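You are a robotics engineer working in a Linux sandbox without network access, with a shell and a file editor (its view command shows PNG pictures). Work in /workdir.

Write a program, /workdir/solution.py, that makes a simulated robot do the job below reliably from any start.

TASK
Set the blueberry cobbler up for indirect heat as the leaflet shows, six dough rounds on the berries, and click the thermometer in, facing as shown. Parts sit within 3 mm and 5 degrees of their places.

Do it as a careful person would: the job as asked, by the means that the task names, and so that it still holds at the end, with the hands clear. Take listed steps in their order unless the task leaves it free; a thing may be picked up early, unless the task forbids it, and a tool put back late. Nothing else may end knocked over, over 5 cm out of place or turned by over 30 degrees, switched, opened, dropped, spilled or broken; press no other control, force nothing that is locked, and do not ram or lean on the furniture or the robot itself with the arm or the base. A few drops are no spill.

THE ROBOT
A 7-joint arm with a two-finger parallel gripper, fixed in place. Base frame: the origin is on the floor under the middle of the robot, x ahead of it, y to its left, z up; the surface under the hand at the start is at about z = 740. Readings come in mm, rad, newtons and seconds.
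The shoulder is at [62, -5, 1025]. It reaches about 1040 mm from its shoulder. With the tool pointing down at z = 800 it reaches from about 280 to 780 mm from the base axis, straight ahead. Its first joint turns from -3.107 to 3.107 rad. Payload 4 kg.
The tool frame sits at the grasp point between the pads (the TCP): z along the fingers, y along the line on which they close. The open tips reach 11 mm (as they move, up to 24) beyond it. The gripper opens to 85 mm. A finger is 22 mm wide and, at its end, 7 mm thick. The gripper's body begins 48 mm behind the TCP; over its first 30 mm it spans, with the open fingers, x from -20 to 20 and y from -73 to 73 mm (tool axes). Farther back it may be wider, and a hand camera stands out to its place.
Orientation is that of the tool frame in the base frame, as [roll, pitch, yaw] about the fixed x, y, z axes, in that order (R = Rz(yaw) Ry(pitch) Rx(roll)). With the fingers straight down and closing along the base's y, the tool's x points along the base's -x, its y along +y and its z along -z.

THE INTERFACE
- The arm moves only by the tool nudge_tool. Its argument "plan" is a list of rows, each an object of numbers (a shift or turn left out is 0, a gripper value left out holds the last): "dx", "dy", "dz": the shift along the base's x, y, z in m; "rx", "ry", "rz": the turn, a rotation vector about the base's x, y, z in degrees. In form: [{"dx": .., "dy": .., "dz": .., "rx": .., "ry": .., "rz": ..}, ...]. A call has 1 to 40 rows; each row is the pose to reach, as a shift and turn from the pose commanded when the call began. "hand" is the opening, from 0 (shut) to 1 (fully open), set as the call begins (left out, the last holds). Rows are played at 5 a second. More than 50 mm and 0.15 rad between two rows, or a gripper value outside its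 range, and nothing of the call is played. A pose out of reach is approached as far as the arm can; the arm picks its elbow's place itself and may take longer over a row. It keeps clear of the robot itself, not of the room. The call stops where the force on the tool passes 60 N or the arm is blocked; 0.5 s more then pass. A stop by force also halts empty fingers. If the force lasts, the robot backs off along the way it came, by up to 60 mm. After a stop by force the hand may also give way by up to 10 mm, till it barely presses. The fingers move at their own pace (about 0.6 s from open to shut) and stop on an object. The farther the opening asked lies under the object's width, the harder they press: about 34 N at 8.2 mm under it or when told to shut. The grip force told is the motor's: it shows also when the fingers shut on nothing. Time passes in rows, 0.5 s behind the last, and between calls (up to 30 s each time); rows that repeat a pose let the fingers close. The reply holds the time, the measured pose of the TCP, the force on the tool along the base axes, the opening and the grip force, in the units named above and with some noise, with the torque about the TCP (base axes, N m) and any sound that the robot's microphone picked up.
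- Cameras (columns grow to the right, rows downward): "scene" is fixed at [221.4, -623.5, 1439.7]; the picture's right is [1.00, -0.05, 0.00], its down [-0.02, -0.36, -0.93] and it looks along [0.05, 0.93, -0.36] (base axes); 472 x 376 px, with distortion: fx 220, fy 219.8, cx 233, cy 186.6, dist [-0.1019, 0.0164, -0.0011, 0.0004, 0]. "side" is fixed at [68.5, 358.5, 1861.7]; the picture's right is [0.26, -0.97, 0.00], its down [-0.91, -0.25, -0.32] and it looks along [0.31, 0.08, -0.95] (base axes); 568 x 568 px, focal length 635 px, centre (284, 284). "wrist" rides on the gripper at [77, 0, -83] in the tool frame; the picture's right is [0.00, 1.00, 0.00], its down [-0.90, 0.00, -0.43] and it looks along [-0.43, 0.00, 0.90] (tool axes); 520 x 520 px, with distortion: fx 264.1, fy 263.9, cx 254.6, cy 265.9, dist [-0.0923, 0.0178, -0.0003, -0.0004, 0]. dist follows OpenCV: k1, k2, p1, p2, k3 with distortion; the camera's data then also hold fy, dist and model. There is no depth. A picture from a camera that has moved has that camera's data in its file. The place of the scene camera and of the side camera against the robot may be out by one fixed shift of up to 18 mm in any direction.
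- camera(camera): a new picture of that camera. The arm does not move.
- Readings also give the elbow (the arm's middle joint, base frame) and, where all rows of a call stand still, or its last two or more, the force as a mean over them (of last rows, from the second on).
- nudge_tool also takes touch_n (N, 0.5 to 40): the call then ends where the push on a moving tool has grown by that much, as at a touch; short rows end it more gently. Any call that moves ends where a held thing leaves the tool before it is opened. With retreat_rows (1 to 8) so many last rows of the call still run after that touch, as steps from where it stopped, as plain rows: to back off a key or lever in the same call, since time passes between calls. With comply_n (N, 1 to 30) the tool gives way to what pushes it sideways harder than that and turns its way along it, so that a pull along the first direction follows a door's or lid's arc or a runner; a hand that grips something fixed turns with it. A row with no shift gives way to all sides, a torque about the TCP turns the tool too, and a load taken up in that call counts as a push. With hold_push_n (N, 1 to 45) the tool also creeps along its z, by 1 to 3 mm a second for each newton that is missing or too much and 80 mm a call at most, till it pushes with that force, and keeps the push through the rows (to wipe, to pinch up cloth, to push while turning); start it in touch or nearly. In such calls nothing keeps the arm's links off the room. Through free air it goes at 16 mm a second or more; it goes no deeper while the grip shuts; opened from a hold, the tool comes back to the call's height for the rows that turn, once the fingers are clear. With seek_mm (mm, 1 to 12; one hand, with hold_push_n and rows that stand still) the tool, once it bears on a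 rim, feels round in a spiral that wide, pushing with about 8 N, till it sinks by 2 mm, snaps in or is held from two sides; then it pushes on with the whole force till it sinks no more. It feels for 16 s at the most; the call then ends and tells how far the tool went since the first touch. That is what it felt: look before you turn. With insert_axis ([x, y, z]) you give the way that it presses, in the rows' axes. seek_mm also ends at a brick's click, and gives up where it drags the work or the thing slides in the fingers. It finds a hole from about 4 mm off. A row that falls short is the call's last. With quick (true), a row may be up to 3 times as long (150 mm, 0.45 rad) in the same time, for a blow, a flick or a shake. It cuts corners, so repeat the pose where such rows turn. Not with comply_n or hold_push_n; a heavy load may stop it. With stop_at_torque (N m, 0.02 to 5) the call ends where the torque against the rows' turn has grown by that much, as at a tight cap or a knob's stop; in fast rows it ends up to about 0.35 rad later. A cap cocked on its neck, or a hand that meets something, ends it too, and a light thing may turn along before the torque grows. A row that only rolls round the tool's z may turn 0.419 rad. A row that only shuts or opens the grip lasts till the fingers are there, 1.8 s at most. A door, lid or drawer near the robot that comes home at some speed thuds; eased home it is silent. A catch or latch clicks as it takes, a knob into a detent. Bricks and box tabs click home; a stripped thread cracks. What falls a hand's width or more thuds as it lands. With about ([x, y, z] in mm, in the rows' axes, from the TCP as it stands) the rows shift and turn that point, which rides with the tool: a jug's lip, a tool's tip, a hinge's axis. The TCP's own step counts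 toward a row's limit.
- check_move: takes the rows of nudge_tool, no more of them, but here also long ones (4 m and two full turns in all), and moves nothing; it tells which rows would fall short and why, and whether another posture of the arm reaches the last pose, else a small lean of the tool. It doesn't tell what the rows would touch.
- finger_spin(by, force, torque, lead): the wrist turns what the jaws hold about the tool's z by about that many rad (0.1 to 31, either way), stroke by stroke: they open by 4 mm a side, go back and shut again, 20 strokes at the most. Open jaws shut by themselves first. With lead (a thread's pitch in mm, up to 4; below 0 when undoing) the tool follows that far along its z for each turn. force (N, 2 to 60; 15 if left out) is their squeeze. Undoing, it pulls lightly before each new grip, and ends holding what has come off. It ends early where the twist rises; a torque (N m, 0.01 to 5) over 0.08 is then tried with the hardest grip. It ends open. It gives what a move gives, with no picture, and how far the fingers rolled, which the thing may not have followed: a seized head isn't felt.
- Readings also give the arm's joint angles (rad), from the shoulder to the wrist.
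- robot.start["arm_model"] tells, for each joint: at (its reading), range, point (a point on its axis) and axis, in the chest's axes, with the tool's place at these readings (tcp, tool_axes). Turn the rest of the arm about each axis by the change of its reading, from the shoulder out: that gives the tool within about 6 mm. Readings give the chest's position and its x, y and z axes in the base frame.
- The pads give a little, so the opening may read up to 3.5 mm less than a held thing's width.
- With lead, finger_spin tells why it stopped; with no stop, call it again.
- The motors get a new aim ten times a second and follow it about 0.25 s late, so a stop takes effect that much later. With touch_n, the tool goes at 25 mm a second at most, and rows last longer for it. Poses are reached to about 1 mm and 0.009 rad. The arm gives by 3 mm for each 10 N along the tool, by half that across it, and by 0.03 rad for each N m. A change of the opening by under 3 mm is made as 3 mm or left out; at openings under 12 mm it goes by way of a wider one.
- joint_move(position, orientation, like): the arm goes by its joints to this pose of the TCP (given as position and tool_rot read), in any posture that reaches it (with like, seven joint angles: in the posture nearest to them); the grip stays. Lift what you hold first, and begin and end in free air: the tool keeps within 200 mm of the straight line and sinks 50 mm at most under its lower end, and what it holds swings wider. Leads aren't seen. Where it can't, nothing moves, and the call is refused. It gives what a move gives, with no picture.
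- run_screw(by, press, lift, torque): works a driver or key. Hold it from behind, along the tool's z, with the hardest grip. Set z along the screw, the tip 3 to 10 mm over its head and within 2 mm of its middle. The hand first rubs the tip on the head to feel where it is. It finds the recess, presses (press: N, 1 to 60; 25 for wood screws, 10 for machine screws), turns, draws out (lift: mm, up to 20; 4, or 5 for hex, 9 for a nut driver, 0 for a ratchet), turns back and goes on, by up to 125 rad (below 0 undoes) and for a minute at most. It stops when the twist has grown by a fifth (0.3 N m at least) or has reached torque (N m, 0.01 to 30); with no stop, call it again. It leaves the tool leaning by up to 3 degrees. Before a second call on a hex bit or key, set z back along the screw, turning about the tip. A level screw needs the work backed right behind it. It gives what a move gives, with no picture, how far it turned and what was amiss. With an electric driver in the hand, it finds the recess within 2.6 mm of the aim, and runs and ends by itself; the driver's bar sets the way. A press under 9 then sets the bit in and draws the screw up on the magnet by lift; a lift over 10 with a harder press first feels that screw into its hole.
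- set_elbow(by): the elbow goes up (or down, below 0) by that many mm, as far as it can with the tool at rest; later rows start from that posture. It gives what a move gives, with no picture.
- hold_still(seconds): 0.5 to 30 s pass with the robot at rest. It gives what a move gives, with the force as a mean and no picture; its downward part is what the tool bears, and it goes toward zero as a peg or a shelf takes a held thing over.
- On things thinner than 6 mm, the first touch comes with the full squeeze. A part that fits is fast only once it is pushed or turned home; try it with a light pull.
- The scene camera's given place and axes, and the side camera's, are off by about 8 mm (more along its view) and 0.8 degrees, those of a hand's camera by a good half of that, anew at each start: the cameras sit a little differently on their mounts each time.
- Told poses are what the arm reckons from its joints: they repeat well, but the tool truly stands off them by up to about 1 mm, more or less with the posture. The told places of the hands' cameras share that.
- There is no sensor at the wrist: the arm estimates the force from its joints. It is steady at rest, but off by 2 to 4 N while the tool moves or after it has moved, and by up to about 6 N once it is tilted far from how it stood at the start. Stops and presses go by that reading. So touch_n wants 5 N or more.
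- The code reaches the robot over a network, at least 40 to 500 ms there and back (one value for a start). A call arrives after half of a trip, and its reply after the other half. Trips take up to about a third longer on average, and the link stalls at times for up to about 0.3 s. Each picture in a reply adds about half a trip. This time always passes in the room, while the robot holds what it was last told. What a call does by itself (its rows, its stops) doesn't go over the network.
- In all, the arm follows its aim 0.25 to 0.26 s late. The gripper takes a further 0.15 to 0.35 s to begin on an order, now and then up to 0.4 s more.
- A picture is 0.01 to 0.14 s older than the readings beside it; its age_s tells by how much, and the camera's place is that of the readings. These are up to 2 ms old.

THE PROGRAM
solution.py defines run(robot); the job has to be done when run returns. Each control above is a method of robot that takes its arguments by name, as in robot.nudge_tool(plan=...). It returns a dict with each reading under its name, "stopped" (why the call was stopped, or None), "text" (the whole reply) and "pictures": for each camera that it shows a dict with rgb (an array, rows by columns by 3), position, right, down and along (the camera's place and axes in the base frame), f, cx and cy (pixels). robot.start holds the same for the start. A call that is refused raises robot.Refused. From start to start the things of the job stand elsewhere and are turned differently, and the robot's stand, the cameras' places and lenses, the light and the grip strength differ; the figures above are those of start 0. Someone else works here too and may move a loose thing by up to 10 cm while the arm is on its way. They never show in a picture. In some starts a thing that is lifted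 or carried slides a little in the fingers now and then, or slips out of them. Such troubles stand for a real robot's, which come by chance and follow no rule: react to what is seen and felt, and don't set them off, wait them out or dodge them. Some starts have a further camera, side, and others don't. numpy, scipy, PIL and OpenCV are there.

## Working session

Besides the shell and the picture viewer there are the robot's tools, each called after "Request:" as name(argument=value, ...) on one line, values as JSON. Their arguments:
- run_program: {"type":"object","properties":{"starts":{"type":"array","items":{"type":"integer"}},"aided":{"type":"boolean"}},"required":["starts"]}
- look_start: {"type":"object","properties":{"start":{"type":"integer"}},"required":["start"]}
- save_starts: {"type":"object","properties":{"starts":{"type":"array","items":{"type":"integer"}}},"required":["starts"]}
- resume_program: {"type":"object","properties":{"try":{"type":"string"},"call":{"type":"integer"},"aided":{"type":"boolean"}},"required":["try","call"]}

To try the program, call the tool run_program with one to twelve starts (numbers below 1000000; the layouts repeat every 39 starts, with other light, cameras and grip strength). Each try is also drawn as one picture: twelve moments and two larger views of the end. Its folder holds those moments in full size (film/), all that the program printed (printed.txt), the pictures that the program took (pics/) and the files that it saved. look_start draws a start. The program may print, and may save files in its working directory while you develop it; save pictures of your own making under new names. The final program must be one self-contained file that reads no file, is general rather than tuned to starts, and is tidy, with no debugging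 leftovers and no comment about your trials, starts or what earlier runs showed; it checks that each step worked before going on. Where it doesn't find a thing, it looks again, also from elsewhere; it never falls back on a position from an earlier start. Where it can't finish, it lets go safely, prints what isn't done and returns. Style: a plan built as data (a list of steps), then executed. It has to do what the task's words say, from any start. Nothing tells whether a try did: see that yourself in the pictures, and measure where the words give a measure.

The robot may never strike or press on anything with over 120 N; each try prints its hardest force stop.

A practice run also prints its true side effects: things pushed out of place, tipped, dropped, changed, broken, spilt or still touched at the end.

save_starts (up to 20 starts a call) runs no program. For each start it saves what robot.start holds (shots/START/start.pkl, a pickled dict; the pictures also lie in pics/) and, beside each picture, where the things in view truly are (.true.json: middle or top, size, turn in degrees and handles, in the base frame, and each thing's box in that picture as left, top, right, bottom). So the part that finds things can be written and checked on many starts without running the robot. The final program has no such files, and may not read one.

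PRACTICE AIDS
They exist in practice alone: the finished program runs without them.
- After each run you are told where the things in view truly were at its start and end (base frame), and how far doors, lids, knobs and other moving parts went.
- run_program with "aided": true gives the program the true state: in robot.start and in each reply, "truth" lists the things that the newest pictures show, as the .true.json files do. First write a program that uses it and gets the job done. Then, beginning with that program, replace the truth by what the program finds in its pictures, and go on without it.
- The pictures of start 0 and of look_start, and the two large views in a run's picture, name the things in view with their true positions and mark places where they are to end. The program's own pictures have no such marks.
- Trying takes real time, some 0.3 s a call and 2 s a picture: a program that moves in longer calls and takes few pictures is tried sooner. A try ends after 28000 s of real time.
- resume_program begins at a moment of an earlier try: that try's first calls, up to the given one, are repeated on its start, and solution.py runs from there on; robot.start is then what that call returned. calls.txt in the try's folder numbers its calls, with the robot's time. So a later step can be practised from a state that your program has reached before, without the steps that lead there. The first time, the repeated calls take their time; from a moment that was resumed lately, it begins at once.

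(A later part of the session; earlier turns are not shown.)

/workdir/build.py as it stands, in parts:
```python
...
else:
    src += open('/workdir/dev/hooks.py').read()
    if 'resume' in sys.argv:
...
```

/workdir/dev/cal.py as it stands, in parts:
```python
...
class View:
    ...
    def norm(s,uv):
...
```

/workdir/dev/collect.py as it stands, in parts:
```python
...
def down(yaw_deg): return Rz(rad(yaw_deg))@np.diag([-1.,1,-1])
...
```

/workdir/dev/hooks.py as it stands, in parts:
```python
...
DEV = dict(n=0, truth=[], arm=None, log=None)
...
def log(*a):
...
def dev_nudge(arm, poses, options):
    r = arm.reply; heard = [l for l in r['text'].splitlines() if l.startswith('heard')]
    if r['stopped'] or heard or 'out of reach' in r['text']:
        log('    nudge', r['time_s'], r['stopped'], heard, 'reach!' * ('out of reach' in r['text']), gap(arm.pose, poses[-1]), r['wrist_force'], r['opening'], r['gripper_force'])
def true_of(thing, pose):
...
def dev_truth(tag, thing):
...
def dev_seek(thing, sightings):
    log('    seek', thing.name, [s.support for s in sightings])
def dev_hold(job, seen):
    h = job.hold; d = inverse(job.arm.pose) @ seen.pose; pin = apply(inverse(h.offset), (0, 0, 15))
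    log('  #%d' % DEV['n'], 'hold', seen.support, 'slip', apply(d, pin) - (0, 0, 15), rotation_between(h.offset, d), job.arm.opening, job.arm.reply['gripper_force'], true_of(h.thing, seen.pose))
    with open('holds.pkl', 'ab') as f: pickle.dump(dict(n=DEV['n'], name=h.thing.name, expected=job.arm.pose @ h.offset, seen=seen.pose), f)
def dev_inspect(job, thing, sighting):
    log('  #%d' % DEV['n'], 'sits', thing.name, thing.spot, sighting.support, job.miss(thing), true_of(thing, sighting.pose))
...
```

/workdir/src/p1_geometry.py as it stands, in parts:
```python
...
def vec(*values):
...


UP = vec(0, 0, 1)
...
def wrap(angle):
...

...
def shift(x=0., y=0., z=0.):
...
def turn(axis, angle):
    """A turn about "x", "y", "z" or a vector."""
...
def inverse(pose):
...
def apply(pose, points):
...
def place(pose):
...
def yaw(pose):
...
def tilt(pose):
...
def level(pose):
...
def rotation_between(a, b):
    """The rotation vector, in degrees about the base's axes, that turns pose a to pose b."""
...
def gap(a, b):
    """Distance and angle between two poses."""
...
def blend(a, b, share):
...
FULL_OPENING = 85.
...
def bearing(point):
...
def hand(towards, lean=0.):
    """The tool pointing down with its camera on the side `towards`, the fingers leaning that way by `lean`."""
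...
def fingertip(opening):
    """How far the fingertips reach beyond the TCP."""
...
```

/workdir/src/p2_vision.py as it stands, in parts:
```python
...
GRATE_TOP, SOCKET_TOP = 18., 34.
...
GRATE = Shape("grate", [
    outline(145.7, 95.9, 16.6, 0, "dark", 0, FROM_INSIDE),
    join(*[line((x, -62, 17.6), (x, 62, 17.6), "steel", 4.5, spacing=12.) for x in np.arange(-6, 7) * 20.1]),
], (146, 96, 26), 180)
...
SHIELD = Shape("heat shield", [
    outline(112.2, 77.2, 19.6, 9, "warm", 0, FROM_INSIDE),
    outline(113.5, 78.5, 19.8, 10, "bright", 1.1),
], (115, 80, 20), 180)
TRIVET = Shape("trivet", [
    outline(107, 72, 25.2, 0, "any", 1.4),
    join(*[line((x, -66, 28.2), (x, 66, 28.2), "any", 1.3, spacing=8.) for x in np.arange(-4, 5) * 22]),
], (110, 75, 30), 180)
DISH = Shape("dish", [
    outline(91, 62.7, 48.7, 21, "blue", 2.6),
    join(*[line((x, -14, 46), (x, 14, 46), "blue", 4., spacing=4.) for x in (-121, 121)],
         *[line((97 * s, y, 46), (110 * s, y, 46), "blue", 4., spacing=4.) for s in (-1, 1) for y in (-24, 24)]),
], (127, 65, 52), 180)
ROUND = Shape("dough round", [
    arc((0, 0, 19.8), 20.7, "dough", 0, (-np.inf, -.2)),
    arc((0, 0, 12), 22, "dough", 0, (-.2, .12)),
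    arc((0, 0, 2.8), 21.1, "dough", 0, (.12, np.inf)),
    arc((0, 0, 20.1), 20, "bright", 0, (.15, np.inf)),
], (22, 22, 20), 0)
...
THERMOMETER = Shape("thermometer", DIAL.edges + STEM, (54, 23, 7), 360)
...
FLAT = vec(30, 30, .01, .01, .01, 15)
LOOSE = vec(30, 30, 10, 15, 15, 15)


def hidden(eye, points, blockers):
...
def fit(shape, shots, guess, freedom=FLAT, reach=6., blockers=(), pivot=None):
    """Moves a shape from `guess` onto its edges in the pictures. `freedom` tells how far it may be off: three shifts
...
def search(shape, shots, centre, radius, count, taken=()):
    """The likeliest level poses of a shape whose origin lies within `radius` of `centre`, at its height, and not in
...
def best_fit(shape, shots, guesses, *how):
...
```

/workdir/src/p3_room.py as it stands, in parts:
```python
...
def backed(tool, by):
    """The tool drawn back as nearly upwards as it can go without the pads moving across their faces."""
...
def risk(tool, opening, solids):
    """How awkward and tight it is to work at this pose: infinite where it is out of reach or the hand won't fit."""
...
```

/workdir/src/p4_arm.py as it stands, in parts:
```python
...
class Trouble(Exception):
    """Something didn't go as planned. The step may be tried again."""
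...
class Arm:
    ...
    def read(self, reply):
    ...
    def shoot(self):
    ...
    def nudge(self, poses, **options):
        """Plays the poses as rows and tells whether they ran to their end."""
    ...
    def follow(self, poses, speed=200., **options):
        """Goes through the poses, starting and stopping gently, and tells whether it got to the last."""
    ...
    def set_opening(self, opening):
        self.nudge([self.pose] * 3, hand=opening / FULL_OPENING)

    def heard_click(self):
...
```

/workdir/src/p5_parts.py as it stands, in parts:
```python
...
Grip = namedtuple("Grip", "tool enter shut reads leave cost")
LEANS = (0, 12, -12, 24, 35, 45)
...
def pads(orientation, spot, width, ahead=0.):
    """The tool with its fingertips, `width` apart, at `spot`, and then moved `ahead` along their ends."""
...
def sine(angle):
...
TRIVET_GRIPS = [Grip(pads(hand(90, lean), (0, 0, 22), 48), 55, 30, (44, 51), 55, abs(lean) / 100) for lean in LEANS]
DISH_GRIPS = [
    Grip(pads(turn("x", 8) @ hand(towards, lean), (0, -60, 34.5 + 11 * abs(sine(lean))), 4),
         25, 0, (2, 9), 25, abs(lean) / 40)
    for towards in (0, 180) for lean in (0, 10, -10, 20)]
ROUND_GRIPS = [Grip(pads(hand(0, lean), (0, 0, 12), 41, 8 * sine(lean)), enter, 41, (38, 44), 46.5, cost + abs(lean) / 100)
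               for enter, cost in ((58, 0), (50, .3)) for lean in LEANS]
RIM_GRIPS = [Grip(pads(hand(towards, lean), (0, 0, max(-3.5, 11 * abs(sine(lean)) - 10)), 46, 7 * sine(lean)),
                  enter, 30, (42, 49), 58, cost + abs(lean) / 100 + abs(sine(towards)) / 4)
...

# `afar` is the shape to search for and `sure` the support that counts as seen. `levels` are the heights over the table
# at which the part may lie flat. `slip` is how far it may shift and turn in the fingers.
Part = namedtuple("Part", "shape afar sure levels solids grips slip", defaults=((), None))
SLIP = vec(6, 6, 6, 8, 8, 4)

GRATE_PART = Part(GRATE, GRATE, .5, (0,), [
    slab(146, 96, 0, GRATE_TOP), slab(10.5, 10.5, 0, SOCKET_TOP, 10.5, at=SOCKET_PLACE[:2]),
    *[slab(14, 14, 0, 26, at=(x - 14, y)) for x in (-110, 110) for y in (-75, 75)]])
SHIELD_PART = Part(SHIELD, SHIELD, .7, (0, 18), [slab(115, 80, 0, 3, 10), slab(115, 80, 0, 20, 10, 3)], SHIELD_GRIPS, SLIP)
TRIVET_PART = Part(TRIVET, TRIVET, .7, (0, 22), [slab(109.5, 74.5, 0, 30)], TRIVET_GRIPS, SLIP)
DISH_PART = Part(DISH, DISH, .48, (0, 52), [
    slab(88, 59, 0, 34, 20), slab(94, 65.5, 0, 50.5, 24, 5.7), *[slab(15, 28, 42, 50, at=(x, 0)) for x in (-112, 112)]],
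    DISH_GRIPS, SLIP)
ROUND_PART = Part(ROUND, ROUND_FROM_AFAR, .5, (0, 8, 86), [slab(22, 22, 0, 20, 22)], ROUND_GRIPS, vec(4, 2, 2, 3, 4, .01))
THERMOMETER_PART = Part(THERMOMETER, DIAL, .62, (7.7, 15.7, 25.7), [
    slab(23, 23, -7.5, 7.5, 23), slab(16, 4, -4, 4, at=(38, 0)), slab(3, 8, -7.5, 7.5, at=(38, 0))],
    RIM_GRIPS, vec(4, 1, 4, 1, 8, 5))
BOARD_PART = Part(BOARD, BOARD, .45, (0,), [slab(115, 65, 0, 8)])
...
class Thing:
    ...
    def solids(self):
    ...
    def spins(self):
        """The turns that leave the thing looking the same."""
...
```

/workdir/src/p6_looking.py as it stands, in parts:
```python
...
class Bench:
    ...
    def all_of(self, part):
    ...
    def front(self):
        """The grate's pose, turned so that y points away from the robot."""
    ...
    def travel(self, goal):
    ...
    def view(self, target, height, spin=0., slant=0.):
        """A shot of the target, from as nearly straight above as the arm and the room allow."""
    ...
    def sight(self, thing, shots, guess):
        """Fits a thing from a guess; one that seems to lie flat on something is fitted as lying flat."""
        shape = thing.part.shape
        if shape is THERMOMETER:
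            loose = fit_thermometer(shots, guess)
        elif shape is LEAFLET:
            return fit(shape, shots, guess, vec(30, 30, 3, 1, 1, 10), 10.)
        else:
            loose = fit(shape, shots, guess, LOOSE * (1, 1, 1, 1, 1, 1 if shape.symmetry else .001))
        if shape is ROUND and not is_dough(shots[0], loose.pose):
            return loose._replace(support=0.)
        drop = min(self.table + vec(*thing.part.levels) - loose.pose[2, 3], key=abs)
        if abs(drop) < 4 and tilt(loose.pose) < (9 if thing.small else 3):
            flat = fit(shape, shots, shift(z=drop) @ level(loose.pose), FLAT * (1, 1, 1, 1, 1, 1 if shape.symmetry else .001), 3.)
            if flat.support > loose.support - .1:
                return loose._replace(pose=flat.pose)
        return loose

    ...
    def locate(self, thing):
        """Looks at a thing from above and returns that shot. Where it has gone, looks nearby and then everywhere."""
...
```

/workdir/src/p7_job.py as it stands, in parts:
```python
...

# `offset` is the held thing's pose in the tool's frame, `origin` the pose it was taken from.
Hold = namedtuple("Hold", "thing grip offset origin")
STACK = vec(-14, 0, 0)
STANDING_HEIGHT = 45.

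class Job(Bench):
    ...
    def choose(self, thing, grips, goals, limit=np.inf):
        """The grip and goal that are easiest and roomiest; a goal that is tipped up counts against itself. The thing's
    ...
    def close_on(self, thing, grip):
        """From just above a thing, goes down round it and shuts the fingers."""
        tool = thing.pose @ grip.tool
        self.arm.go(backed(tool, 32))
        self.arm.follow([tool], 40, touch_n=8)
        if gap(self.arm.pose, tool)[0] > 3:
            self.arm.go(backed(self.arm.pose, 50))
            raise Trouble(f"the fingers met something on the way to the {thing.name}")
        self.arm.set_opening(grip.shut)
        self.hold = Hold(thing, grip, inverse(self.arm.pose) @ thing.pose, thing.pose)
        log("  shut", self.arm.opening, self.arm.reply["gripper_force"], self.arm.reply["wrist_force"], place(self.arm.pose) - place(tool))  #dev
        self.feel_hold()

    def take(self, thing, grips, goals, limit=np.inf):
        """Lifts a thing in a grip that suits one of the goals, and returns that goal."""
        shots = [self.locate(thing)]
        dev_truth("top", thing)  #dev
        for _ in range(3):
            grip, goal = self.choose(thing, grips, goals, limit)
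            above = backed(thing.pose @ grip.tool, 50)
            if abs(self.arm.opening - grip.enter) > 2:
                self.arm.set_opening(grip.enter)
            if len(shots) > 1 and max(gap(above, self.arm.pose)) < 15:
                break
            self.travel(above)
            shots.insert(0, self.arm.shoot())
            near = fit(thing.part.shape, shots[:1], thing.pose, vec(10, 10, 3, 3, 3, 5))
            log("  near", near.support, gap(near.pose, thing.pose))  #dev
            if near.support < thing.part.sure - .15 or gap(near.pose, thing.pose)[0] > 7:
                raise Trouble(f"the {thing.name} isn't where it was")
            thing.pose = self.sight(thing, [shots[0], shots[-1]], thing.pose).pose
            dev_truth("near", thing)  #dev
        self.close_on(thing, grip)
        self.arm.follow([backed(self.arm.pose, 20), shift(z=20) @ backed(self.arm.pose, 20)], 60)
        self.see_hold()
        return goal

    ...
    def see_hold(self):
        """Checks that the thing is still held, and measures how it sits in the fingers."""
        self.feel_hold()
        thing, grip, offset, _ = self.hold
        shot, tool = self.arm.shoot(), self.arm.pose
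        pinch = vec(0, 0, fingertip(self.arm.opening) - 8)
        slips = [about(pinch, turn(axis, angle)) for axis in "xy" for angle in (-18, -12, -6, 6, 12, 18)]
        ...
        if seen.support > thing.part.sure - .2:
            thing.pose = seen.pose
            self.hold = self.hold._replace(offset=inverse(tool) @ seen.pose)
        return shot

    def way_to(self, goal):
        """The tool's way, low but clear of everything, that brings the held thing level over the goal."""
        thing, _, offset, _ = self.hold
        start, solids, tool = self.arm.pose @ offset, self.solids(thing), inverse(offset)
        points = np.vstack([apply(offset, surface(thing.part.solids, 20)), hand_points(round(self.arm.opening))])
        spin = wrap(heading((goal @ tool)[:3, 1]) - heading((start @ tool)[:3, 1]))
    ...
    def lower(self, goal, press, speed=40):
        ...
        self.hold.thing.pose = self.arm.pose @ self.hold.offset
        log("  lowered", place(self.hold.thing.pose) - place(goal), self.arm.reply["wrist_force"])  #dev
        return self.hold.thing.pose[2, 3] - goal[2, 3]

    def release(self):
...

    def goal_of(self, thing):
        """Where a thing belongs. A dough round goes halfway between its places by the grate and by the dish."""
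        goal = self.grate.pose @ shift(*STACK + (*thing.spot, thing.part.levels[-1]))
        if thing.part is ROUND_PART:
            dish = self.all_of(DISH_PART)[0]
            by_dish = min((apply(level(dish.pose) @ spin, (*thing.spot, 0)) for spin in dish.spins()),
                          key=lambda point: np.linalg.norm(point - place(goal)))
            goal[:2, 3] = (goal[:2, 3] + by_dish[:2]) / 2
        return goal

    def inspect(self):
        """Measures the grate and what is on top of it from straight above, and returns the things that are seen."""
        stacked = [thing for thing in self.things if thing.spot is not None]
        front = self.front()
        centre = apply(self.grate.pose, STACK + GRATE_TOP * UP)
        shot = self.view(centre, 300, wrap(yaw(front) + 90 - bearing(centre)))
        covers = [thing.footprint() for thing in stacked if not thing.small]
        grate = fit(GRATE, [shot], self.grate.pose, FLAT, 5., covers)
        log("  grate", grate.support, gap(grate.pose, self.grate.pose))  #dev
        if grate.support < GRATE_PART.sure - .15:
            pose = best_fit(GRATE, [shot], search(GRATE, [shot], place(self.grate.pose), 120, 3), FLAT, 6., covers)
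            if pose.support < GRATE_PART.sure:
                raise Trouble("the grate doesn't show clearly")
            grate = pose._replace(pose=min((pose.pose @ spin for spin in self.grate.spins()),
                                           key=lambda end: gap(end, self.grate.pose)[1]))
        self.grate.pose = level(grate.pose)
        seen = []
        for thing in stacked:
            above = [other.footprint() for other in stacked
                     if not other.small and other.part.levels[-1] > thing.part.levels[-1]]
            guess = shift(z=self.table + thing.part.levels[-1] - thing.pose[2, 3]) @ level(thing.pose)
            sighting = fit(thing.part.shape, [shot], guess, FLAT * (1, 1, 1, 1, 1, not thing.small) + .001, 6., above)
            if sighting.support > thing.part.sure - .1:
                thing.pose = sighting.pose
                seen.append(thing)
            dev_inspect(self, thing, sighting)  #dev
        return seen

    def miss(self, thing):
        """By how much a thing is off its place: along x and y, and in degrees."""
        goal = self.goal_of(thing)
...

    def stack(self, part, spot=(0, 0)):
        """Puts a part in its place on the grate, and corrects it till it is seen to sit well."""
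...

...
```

View /workdir/dev/v2.png

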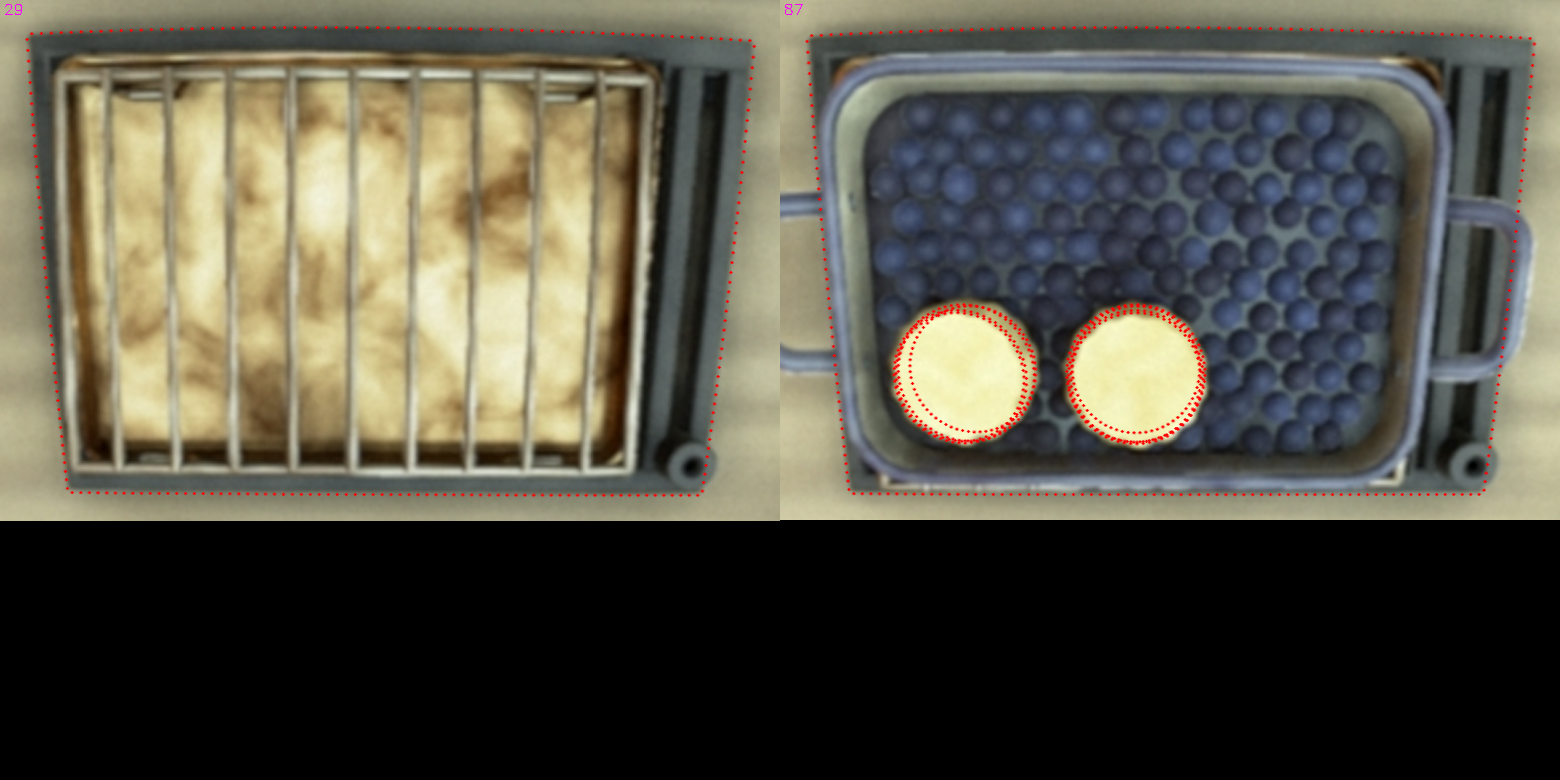

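```bash
cd /workdir; python3 - <<'E'
def sub(p, old, new, end=None):
    s=open(p).read()
    if end is not None:
        i=s.index(old); j=s.index(end,i); s=s[:i]+new+s[j:]
    else:
        assert old in s, old; s=s.replace(old,new)
    open(p,'w').write(s)
P4,P5,P6,P7='src/p4_arm.py','src/p5_parts.py','src/p6_looking.py','src/p7_job.py'
sub(P4,'''        self.nudge([self.pose] * 3, hand=opening / FULL_OPENING)
''','''        for _ in range(3):
            if self.nudge([self.pose] * 3, hand=opening / FULL_OPENING):
                break
''')
sub(P5,'DISH_GRIPS = [','''DISH_GRIPS = [
    Grip(pads(turn("x", 20) @ hand(towards, lean), (0, -58.3, 33.6 + 11 * abs(sine(lean))), 8),
         25, 0, (2, 12), 25, abs(lean) / 40)
    for towards in (0, 180) for lean in (0, 10, -10, 20)]
ROUND_GRIPS = [Grip(pads(hand(0, lean), (0, 0, 12), 41, 8 * sine(lean)), enter, 38.5, (36, 44), 46.5, cost + abs(lean) / 100)
               for enter, cost in ((58, 0), (50, .3)) for lean in LEANS]
''','RIM_GRIPS')
sub(P5,'# `afar` is','''# `afar` is the shape to search for and `sure` the support that counts as seen. `levels` are the heights over the table
# at which the part may lie flat. `slip` is how far it may shift and turn in the fingers, in the tool's axes; a slide
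# and a pitch within `blur` can't be told from none.
Part = namedtuple("Part", "shape afar sure levels solids grips slip blur", defaults=((), None, (2.5, 2.5)))
SLIP = vec(3, .5, 3, 5, 5, .5)

''','GRATE_PART')
sub(P5,'ROUND_GRIPS, vec(4, 2, 2, 3, 4, .01))','ROUND_GRIPS,\n                  vec(3, .3, 3, .1, 5, .01), (3.5, 12))')
sub(P5,'RIM_GRIPS, vec(4, 1, 4, 1, 8, 5))','RIM_GRIPS, vec(3, .5, 3, 3, 8, 3), (0, 0))')
sub(P7,'# `offset` is','''# In the tool's frame, `offset` is the held thing's pose and `sag` how it hangs from there till it is set down.
Hold = namedtuple("Hold", "thing grip offset sag origin")
SLIPS = [np.eye(4), shift(x=-6), shift(x=6), shift(z=6),
         *[turn(axis, angle) for axis in "xy" for angle in (-18, -12, -6, 6, 12, 18)]]
''','STACK = ')
sub(P7,'inverse(self.arm.pose) @ thing.pose, thing.pose)','inverse(self.arm.pose) @ thing.pose, np.eye(4), thing.pose)')
sub(P7,'    def take(self','''    def hover(self, thing, grip):
        if abs(self.arm.opening - grip.enter) > 2:
            self.arm.set_opening(grip.enter)
        self.travel(backed(thing.pose @ grip.tool, 50))

    def take(self, thing, grips, goals, limit=np.inf):
        """Lifts a thing in a grip that suits one of the goals, and returns that goal."""
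        top = self.locate(thing)
        dev_truth("top", thing)  #dev
        grip, goal = self.choose(thing, grips, goals, limit)
        self.hover(thing, grip)
        shot = self.arm.shoot()
        near = fit(thing.part.shape, [shot], thing.pose, vec(10, 10, 3, 3, 3, 5))
        log("  near", near.support, gap(near.pose, thing.pose))  #dev
        if near.support < thing.part.sure - .15 or gap(near.pose, thing.pose)[0] > 8:
            raise Trouble(f"the {thing.name} isn't where it was")
        before, thing.pose = thing.pose, self.sight(thing, [shot, top], thing.pose).pose
        dev_truth("near", thing)  #dev
        if gap(before, thing.pose)[1] > 5 or risk(thing.pose @ grip.tool, grip.enter, self.solids(thing)) == np.inf:
            grip, goal = self.choose(thing, grips, goals, limit)
            self.hover(thing, grip)
        self.close_on(thing, grip)
        dev_extra(self, "grasp")  #dev
        self.arm.follow([shift(z=40) @ self.arm.pose], 60)
        self.see_hold()
        return goal

    def feel_hold(self):
        thing, grip, offset, sag, _ = self.hold
        thing.pose = self.arm.pose @ sag @ offset
        if not grip.reads[0] < self.arm.opening < grip.reads[1] or self.arm.reply["gripper_force"] < .7:
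            log("  lost", self.arm.opening, self.arm.reply["gripper_force"])  #dev
            self.release()
            raise Trouble(f"the {thing.name} isn't in the fingers")

    def see_hold(self):
        """Checks that the thing is still held, and measures how it has sagged, slid and pitched in the fingers."""
        self.feel_hold()
        thing, _, offset, _, _ = self.hold
        shot, part = self.arm.shoot(), thing.part
        pinch = shift(z=fingertip(self.arm.opening) - 8)
        pivot, rest, most = self.arm.pose @ pinch, inverse(pinch) @ offset, part.sure - .25
        for guess in SLIPS:
            seen = fit(part.shape, [shot], pivot @ guess @ rest, part.slip, 8., pivot=pivot)
            slip = inverse(pivot) @ seen.pose @ inverse(rest)
            sag, pitch, _ = rotation_between(np.eye(4), slip)
            moved = np.linalg.norm(place(slip)) > part.blur[0] or abs(pitch) > part.blur[1]
            if seen.support - .08 * moved > most:
                most = seen.support - .08 * moved
                slid = pinch @ shift(slip[0, 3], 0, slip[2, 3]) @ turn("y", pitch) @ rest if moved else offset
                self.hold = self.hold._replace(offset=slid, sag=slip_in_tool(pinch, slip) @ inverse(slid @ inverse(offset)))
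                thing.pose, dev_seen = seen.pose, (seen.support, moved, place(slip), sag, pitch)
        dev_hold(self, offset, locals().get("dev_seen"))  #dev
        return shot

'''.replace("slip_in_tool(pinch, slip) @ inverse(slid @ inverse(offset))","pinch @ slip @ rest @ inverse(slid)").replace("thing.pose, dev_seen = seen.pose, (seen.support, moved, place(slip), sag, pitch)","thing.pose = seen.pose\n                dev_seen = seen.support, moved, place(slip), rotation_between(np.eye(4), slip)  #dev").replace("sag, pitch, _ = rotation_between(np.eye(4), slip)","pitch = rotation_between(np.eye(4), slip)[1]"),'    def way_to')
sub(P7,'''        thing, _, offset, _ = self.hold
        start, solids''','''        thing, _, offset, sag, _ = self.hold
        start, solids''')
sub(P7,'np.vstack([apply(offset, surface','np.vstack([apply(sag @ offset, surface')
sub(P7,'''        log("  lowered", place(self.hold.thing.pose) - place(goal), self.arm.reply["wrist_force"])  #dev
''','''        log("  lowered", place(self.hold.thing.pose) - place(goal), self.arm.reply["wrist_force"])  #dev
        dev_extra(self, "down")  #dev
''')
sub(P7,'    def goal_of','''    def goal_of(self, thing):
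        """Where a thing belongs, weighing its place on the grate against its place on the part that bears it."""
        goal = self.grate.pose @ shift(*STACK + (*thing.spot, thing.part.levels[-1]))
        if thing.name not in BEARERS:
            return goal
        part, share = BEARERS[thing.name]
        bearer, = self.all_of(part)
        borne = min((level(bearer.pose) @ spin @ shift(*thing.spot) for spin in bearer.spins()),
                    key=lambda pose: gap(pose, goal)[1])
        borne[2, 3] = goal[2, 3]
        return blend(goal, borne, share)

    def inspect(self):
        """Measures the grate and what is on top of it from straight above, and returns the things that are seen."""
        stacked = [thing for thing in self.things if thing.spot is not None]
        covers = [(thing.pose, (92, 64, 50)) for thing in stacked if thing.part is DISH_PART]
        centre = apply(self.grate.pose, STACK + GRATE_TOP * UP)
        shot = self.view(centre, 300, wrap(yaw(self.front()) + 90 - bearing(centre)))
        frame = GRATE._replace(edges=GRATE.edges[:1]) if stacked else GRATE
        grate = fit(frame, [shot], self.grate.pose, FLAT, 5., covers)
        log("  grate", grate.support, gap(grate.pose, self.grate.pose))  #dev
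        if grate.support < GRATE_PART.sure:
            grate = best_fit(frame, [shot], search(frame, [shot], place(self.grate.pose), 120, 3))
            if grate.support < GRATE_PART.sure + .2:
                raise Trouble("the grate doesn't show clearly")
        self.grate.pose = min((level(grate.pose) @ spin for spin in self.grate.spins()),
                              key=lambda end: gap(end, self.grate.pose)[1])
        seen = []
        for thing in stacked:
            if covers and thing.part in (SHIELD_PART, TRIVET_PART):
                continue
            guess = shift(z=self.table + thing.part.levels[-1] - thing.pose[2, 3]) @ level(thing.pose)
            sighting = fit(ROUND, [shot], guess, FLAT * NO_SPIN) if thing.small else self.sight(thing, [shot], guess)
            if sighting.support > thing.part.sure - .1:
                thing.pose = sighting.pose
                seen.append(thing)
            dev_inspect(self, thing, sighting)  #dev
        return seen

    def miss(self, thing):
        """By how much a thing is off its place: along x and y, and in degrees."""
        goal = self.goal_of(thing)
        return vec(*(place(thing.pose) - place(goal))[:2], 0 if thing.small else wrap(2 * (yaw(thing.pose) - yaw(goal))) / 2)

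    def in_place(self, thing, limit):
        x, y, angle = self.miss(thing)
        seated = abs(thing.pose[2, 3] - self.table - thing.part.levels[-1]) < 4 and tilt(thing.pose) < 3
        return seated and np.hypot(x, y) < limit and abs(angle) < limit

''','    def stack')
sub(P7,'STANDING_HEIGHT = 45.','''BEARERS = {TRIVET.name: (SHIELD_PART, .8), DISH.name: (TRIVET_PART, .5), ROUND.name: (DISH_PART, .6)}
STANDING_HEIGHT = 45.''')
sub(P7,"thing.part in (SHIELD_PART, TRIVET_PART)","thing.name in (SHIELD.name, TRIVET.name)")
sub('src/p2_vision.py','LOOSE = vec(30, 30, 10, 15, 15, 15)\n','LOOSE = vec(30, 30, 10, 15, 15, 15)\nNO_SPIN = vec(1, 1, 1, 1, 1, .001)\n')
sub(P6,'''        else:
            loose = fit(shape, shots, guess, LOOSE * (1, 1, 1, 1, 1, 1 if shape.symmetry else .001))''','''        else:
            loose = fit(shape, shots, guess, LOOSE * spin)''')
sub(P6,'FLAT * (1, 1, 1, 1, 1, 1 if shape.symmetry else .001)','FLAT * spin')
sub(P6,'''        shape = thing.part.shape
        if shape is THERMOMETER''','''        shape = thing.part.shape
        spin = 1 if shape.symmetry else NO_SPIN
        if shape is THERMOMETER''')
sub('dev/hooks.py','def dev_hold','''def dev_hold(job, before, seen):
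    h = job.hold
    log('  #%d' % DEV['n'], 'hold', seen, job.arm.opening, job.arm.reply['gripper_force'], true_of(h.thing, h.thing.pose))
    with open('holds.pkl', 'ab') as f: pickle.dump(dict(n=DEV['n'], kind='hold', name=h.thing.name, expected=job.arm.pose @ before, seen=h.thing.pose), f)
def dev_extra(job, kind):
    job.arm.shoot(); h = job.hold
    log('  #%d' % DEV['n'], kind, true_of(h.thing, job.arm.pose @ h.offset))
    with open('holds.pkl', 'ab') as f: pickle.dump(dict(n=DEV['n'], kind=kind, name=h.thing.name, expected=job.arm.pose @ h.offset, grate=job.grate.pose), f)
''','def dev_inspect')
sub('dev/hooks.py',"log('    seek', thing.name, [s.support for s in sightings])","log('    seek', thing.name, sorted([s.support for s in sightings])[::-1][:6])")
sub('dev/hooks.py',"r['stopped'], heard","str(r['stopped'])[:50], heard")
E
python3 build.py
```

```text
(no output)
```

Request:
run_program(starts=[0], aided=true)

```text
start 0: the program ran to its end; ended at 650 s after 389 calls; force stops 0; side effects: none; picture: runs/018_start0/film.png
truly, at the start (base frame, mm): iron baking grate middle [545.0, 508.0, 757.0], turned -91.0 degrees; heat shield middle [521.0, 812.0, 750.0], turned 176.0 degrees; wire trivet middle [638.0, 142.0, 755.0], turned -156.0 degrees; blueberry dish middle [369.0, 182.0, 766.0], turned -77.0 degrees; dough round middle [288.0, 606.0, 758.0], turned 1.0 degrees; dough round middle [308.0, 491.0, 758.0], turned -68.0 degrees; dough round middle [307.0, 415.0, 758.0], turned -45.0 degrees; dough round middle [388.0, 617.0, 755.0], turned 38.0 degrees; dough round middle [382.0, 491.0, 758.0], turned 1.0 degrees; dough round middle [381.0, 415.0, 758.0], turned 24.0 degrees; grate thermometer middle [289.0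, 696.0, 748.0], turned -92.0 degrees; floured board middle [345.0, 491.0, 744.0], turned -91.0 degrees; leaflet middle [772.0, 498.0, 873.0], turned -93.0 degrees
truly, at the end (base frame, mm): iron baking grate middle [545.0, 508.0, 757.0], turned -91.0 degrees; heat shield middle [546.0, 522.0, 767.0], turned 89.0 degrees; wire trivet middle [546.0, 523.0, 776.0], turned -91.0 degrees; blueberry dish middle [545.0, 522.0, 817.0], turned 89.0 degrees; dough round middle [518.0, 523.0, 835.0], turned -58.0 degrees; dough round middle [573.0, 465.0, 835.0], turned -83.0 degrees; dough round middle [573.0, 522.0, 835.0], turned -87.0 degrees; dough round middle [519.0, 580.0, 835.0], turned 143.0 degrees; dough round middle [575.0, 579.0, 835.0], turned 30.0 degrees; dough round middle [515.0, 467.0, 835.0], turned 60.0 degrees; grate thermometer middle [465.0, 379.0, 798.0], turned -91.0 degrees; floured board middle [345.0, 491.0, 744.0], turned -91.0 degrees; leaflet middle [772.0, 498.0, 873.0], turned -93.0 degrees; wooden block middle [325.0, 736.0, 751.0], turned -90.0 degrees
Trouble with the front right dough round: the dough round isn't in the fingers.
Trouble with the front right dough round: the dough round isn't in the fingers.
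Trouble with the back middle dough round: the dough round isn't in the fingers.
Trouble with the back middle dough round: the dough round isn't in the fingers.
Trouble with the back middle dough round: the dough round isn't in the fingers.
Trouble with the back middle dough round: the dough round isn't in the fingers.
Done.
```

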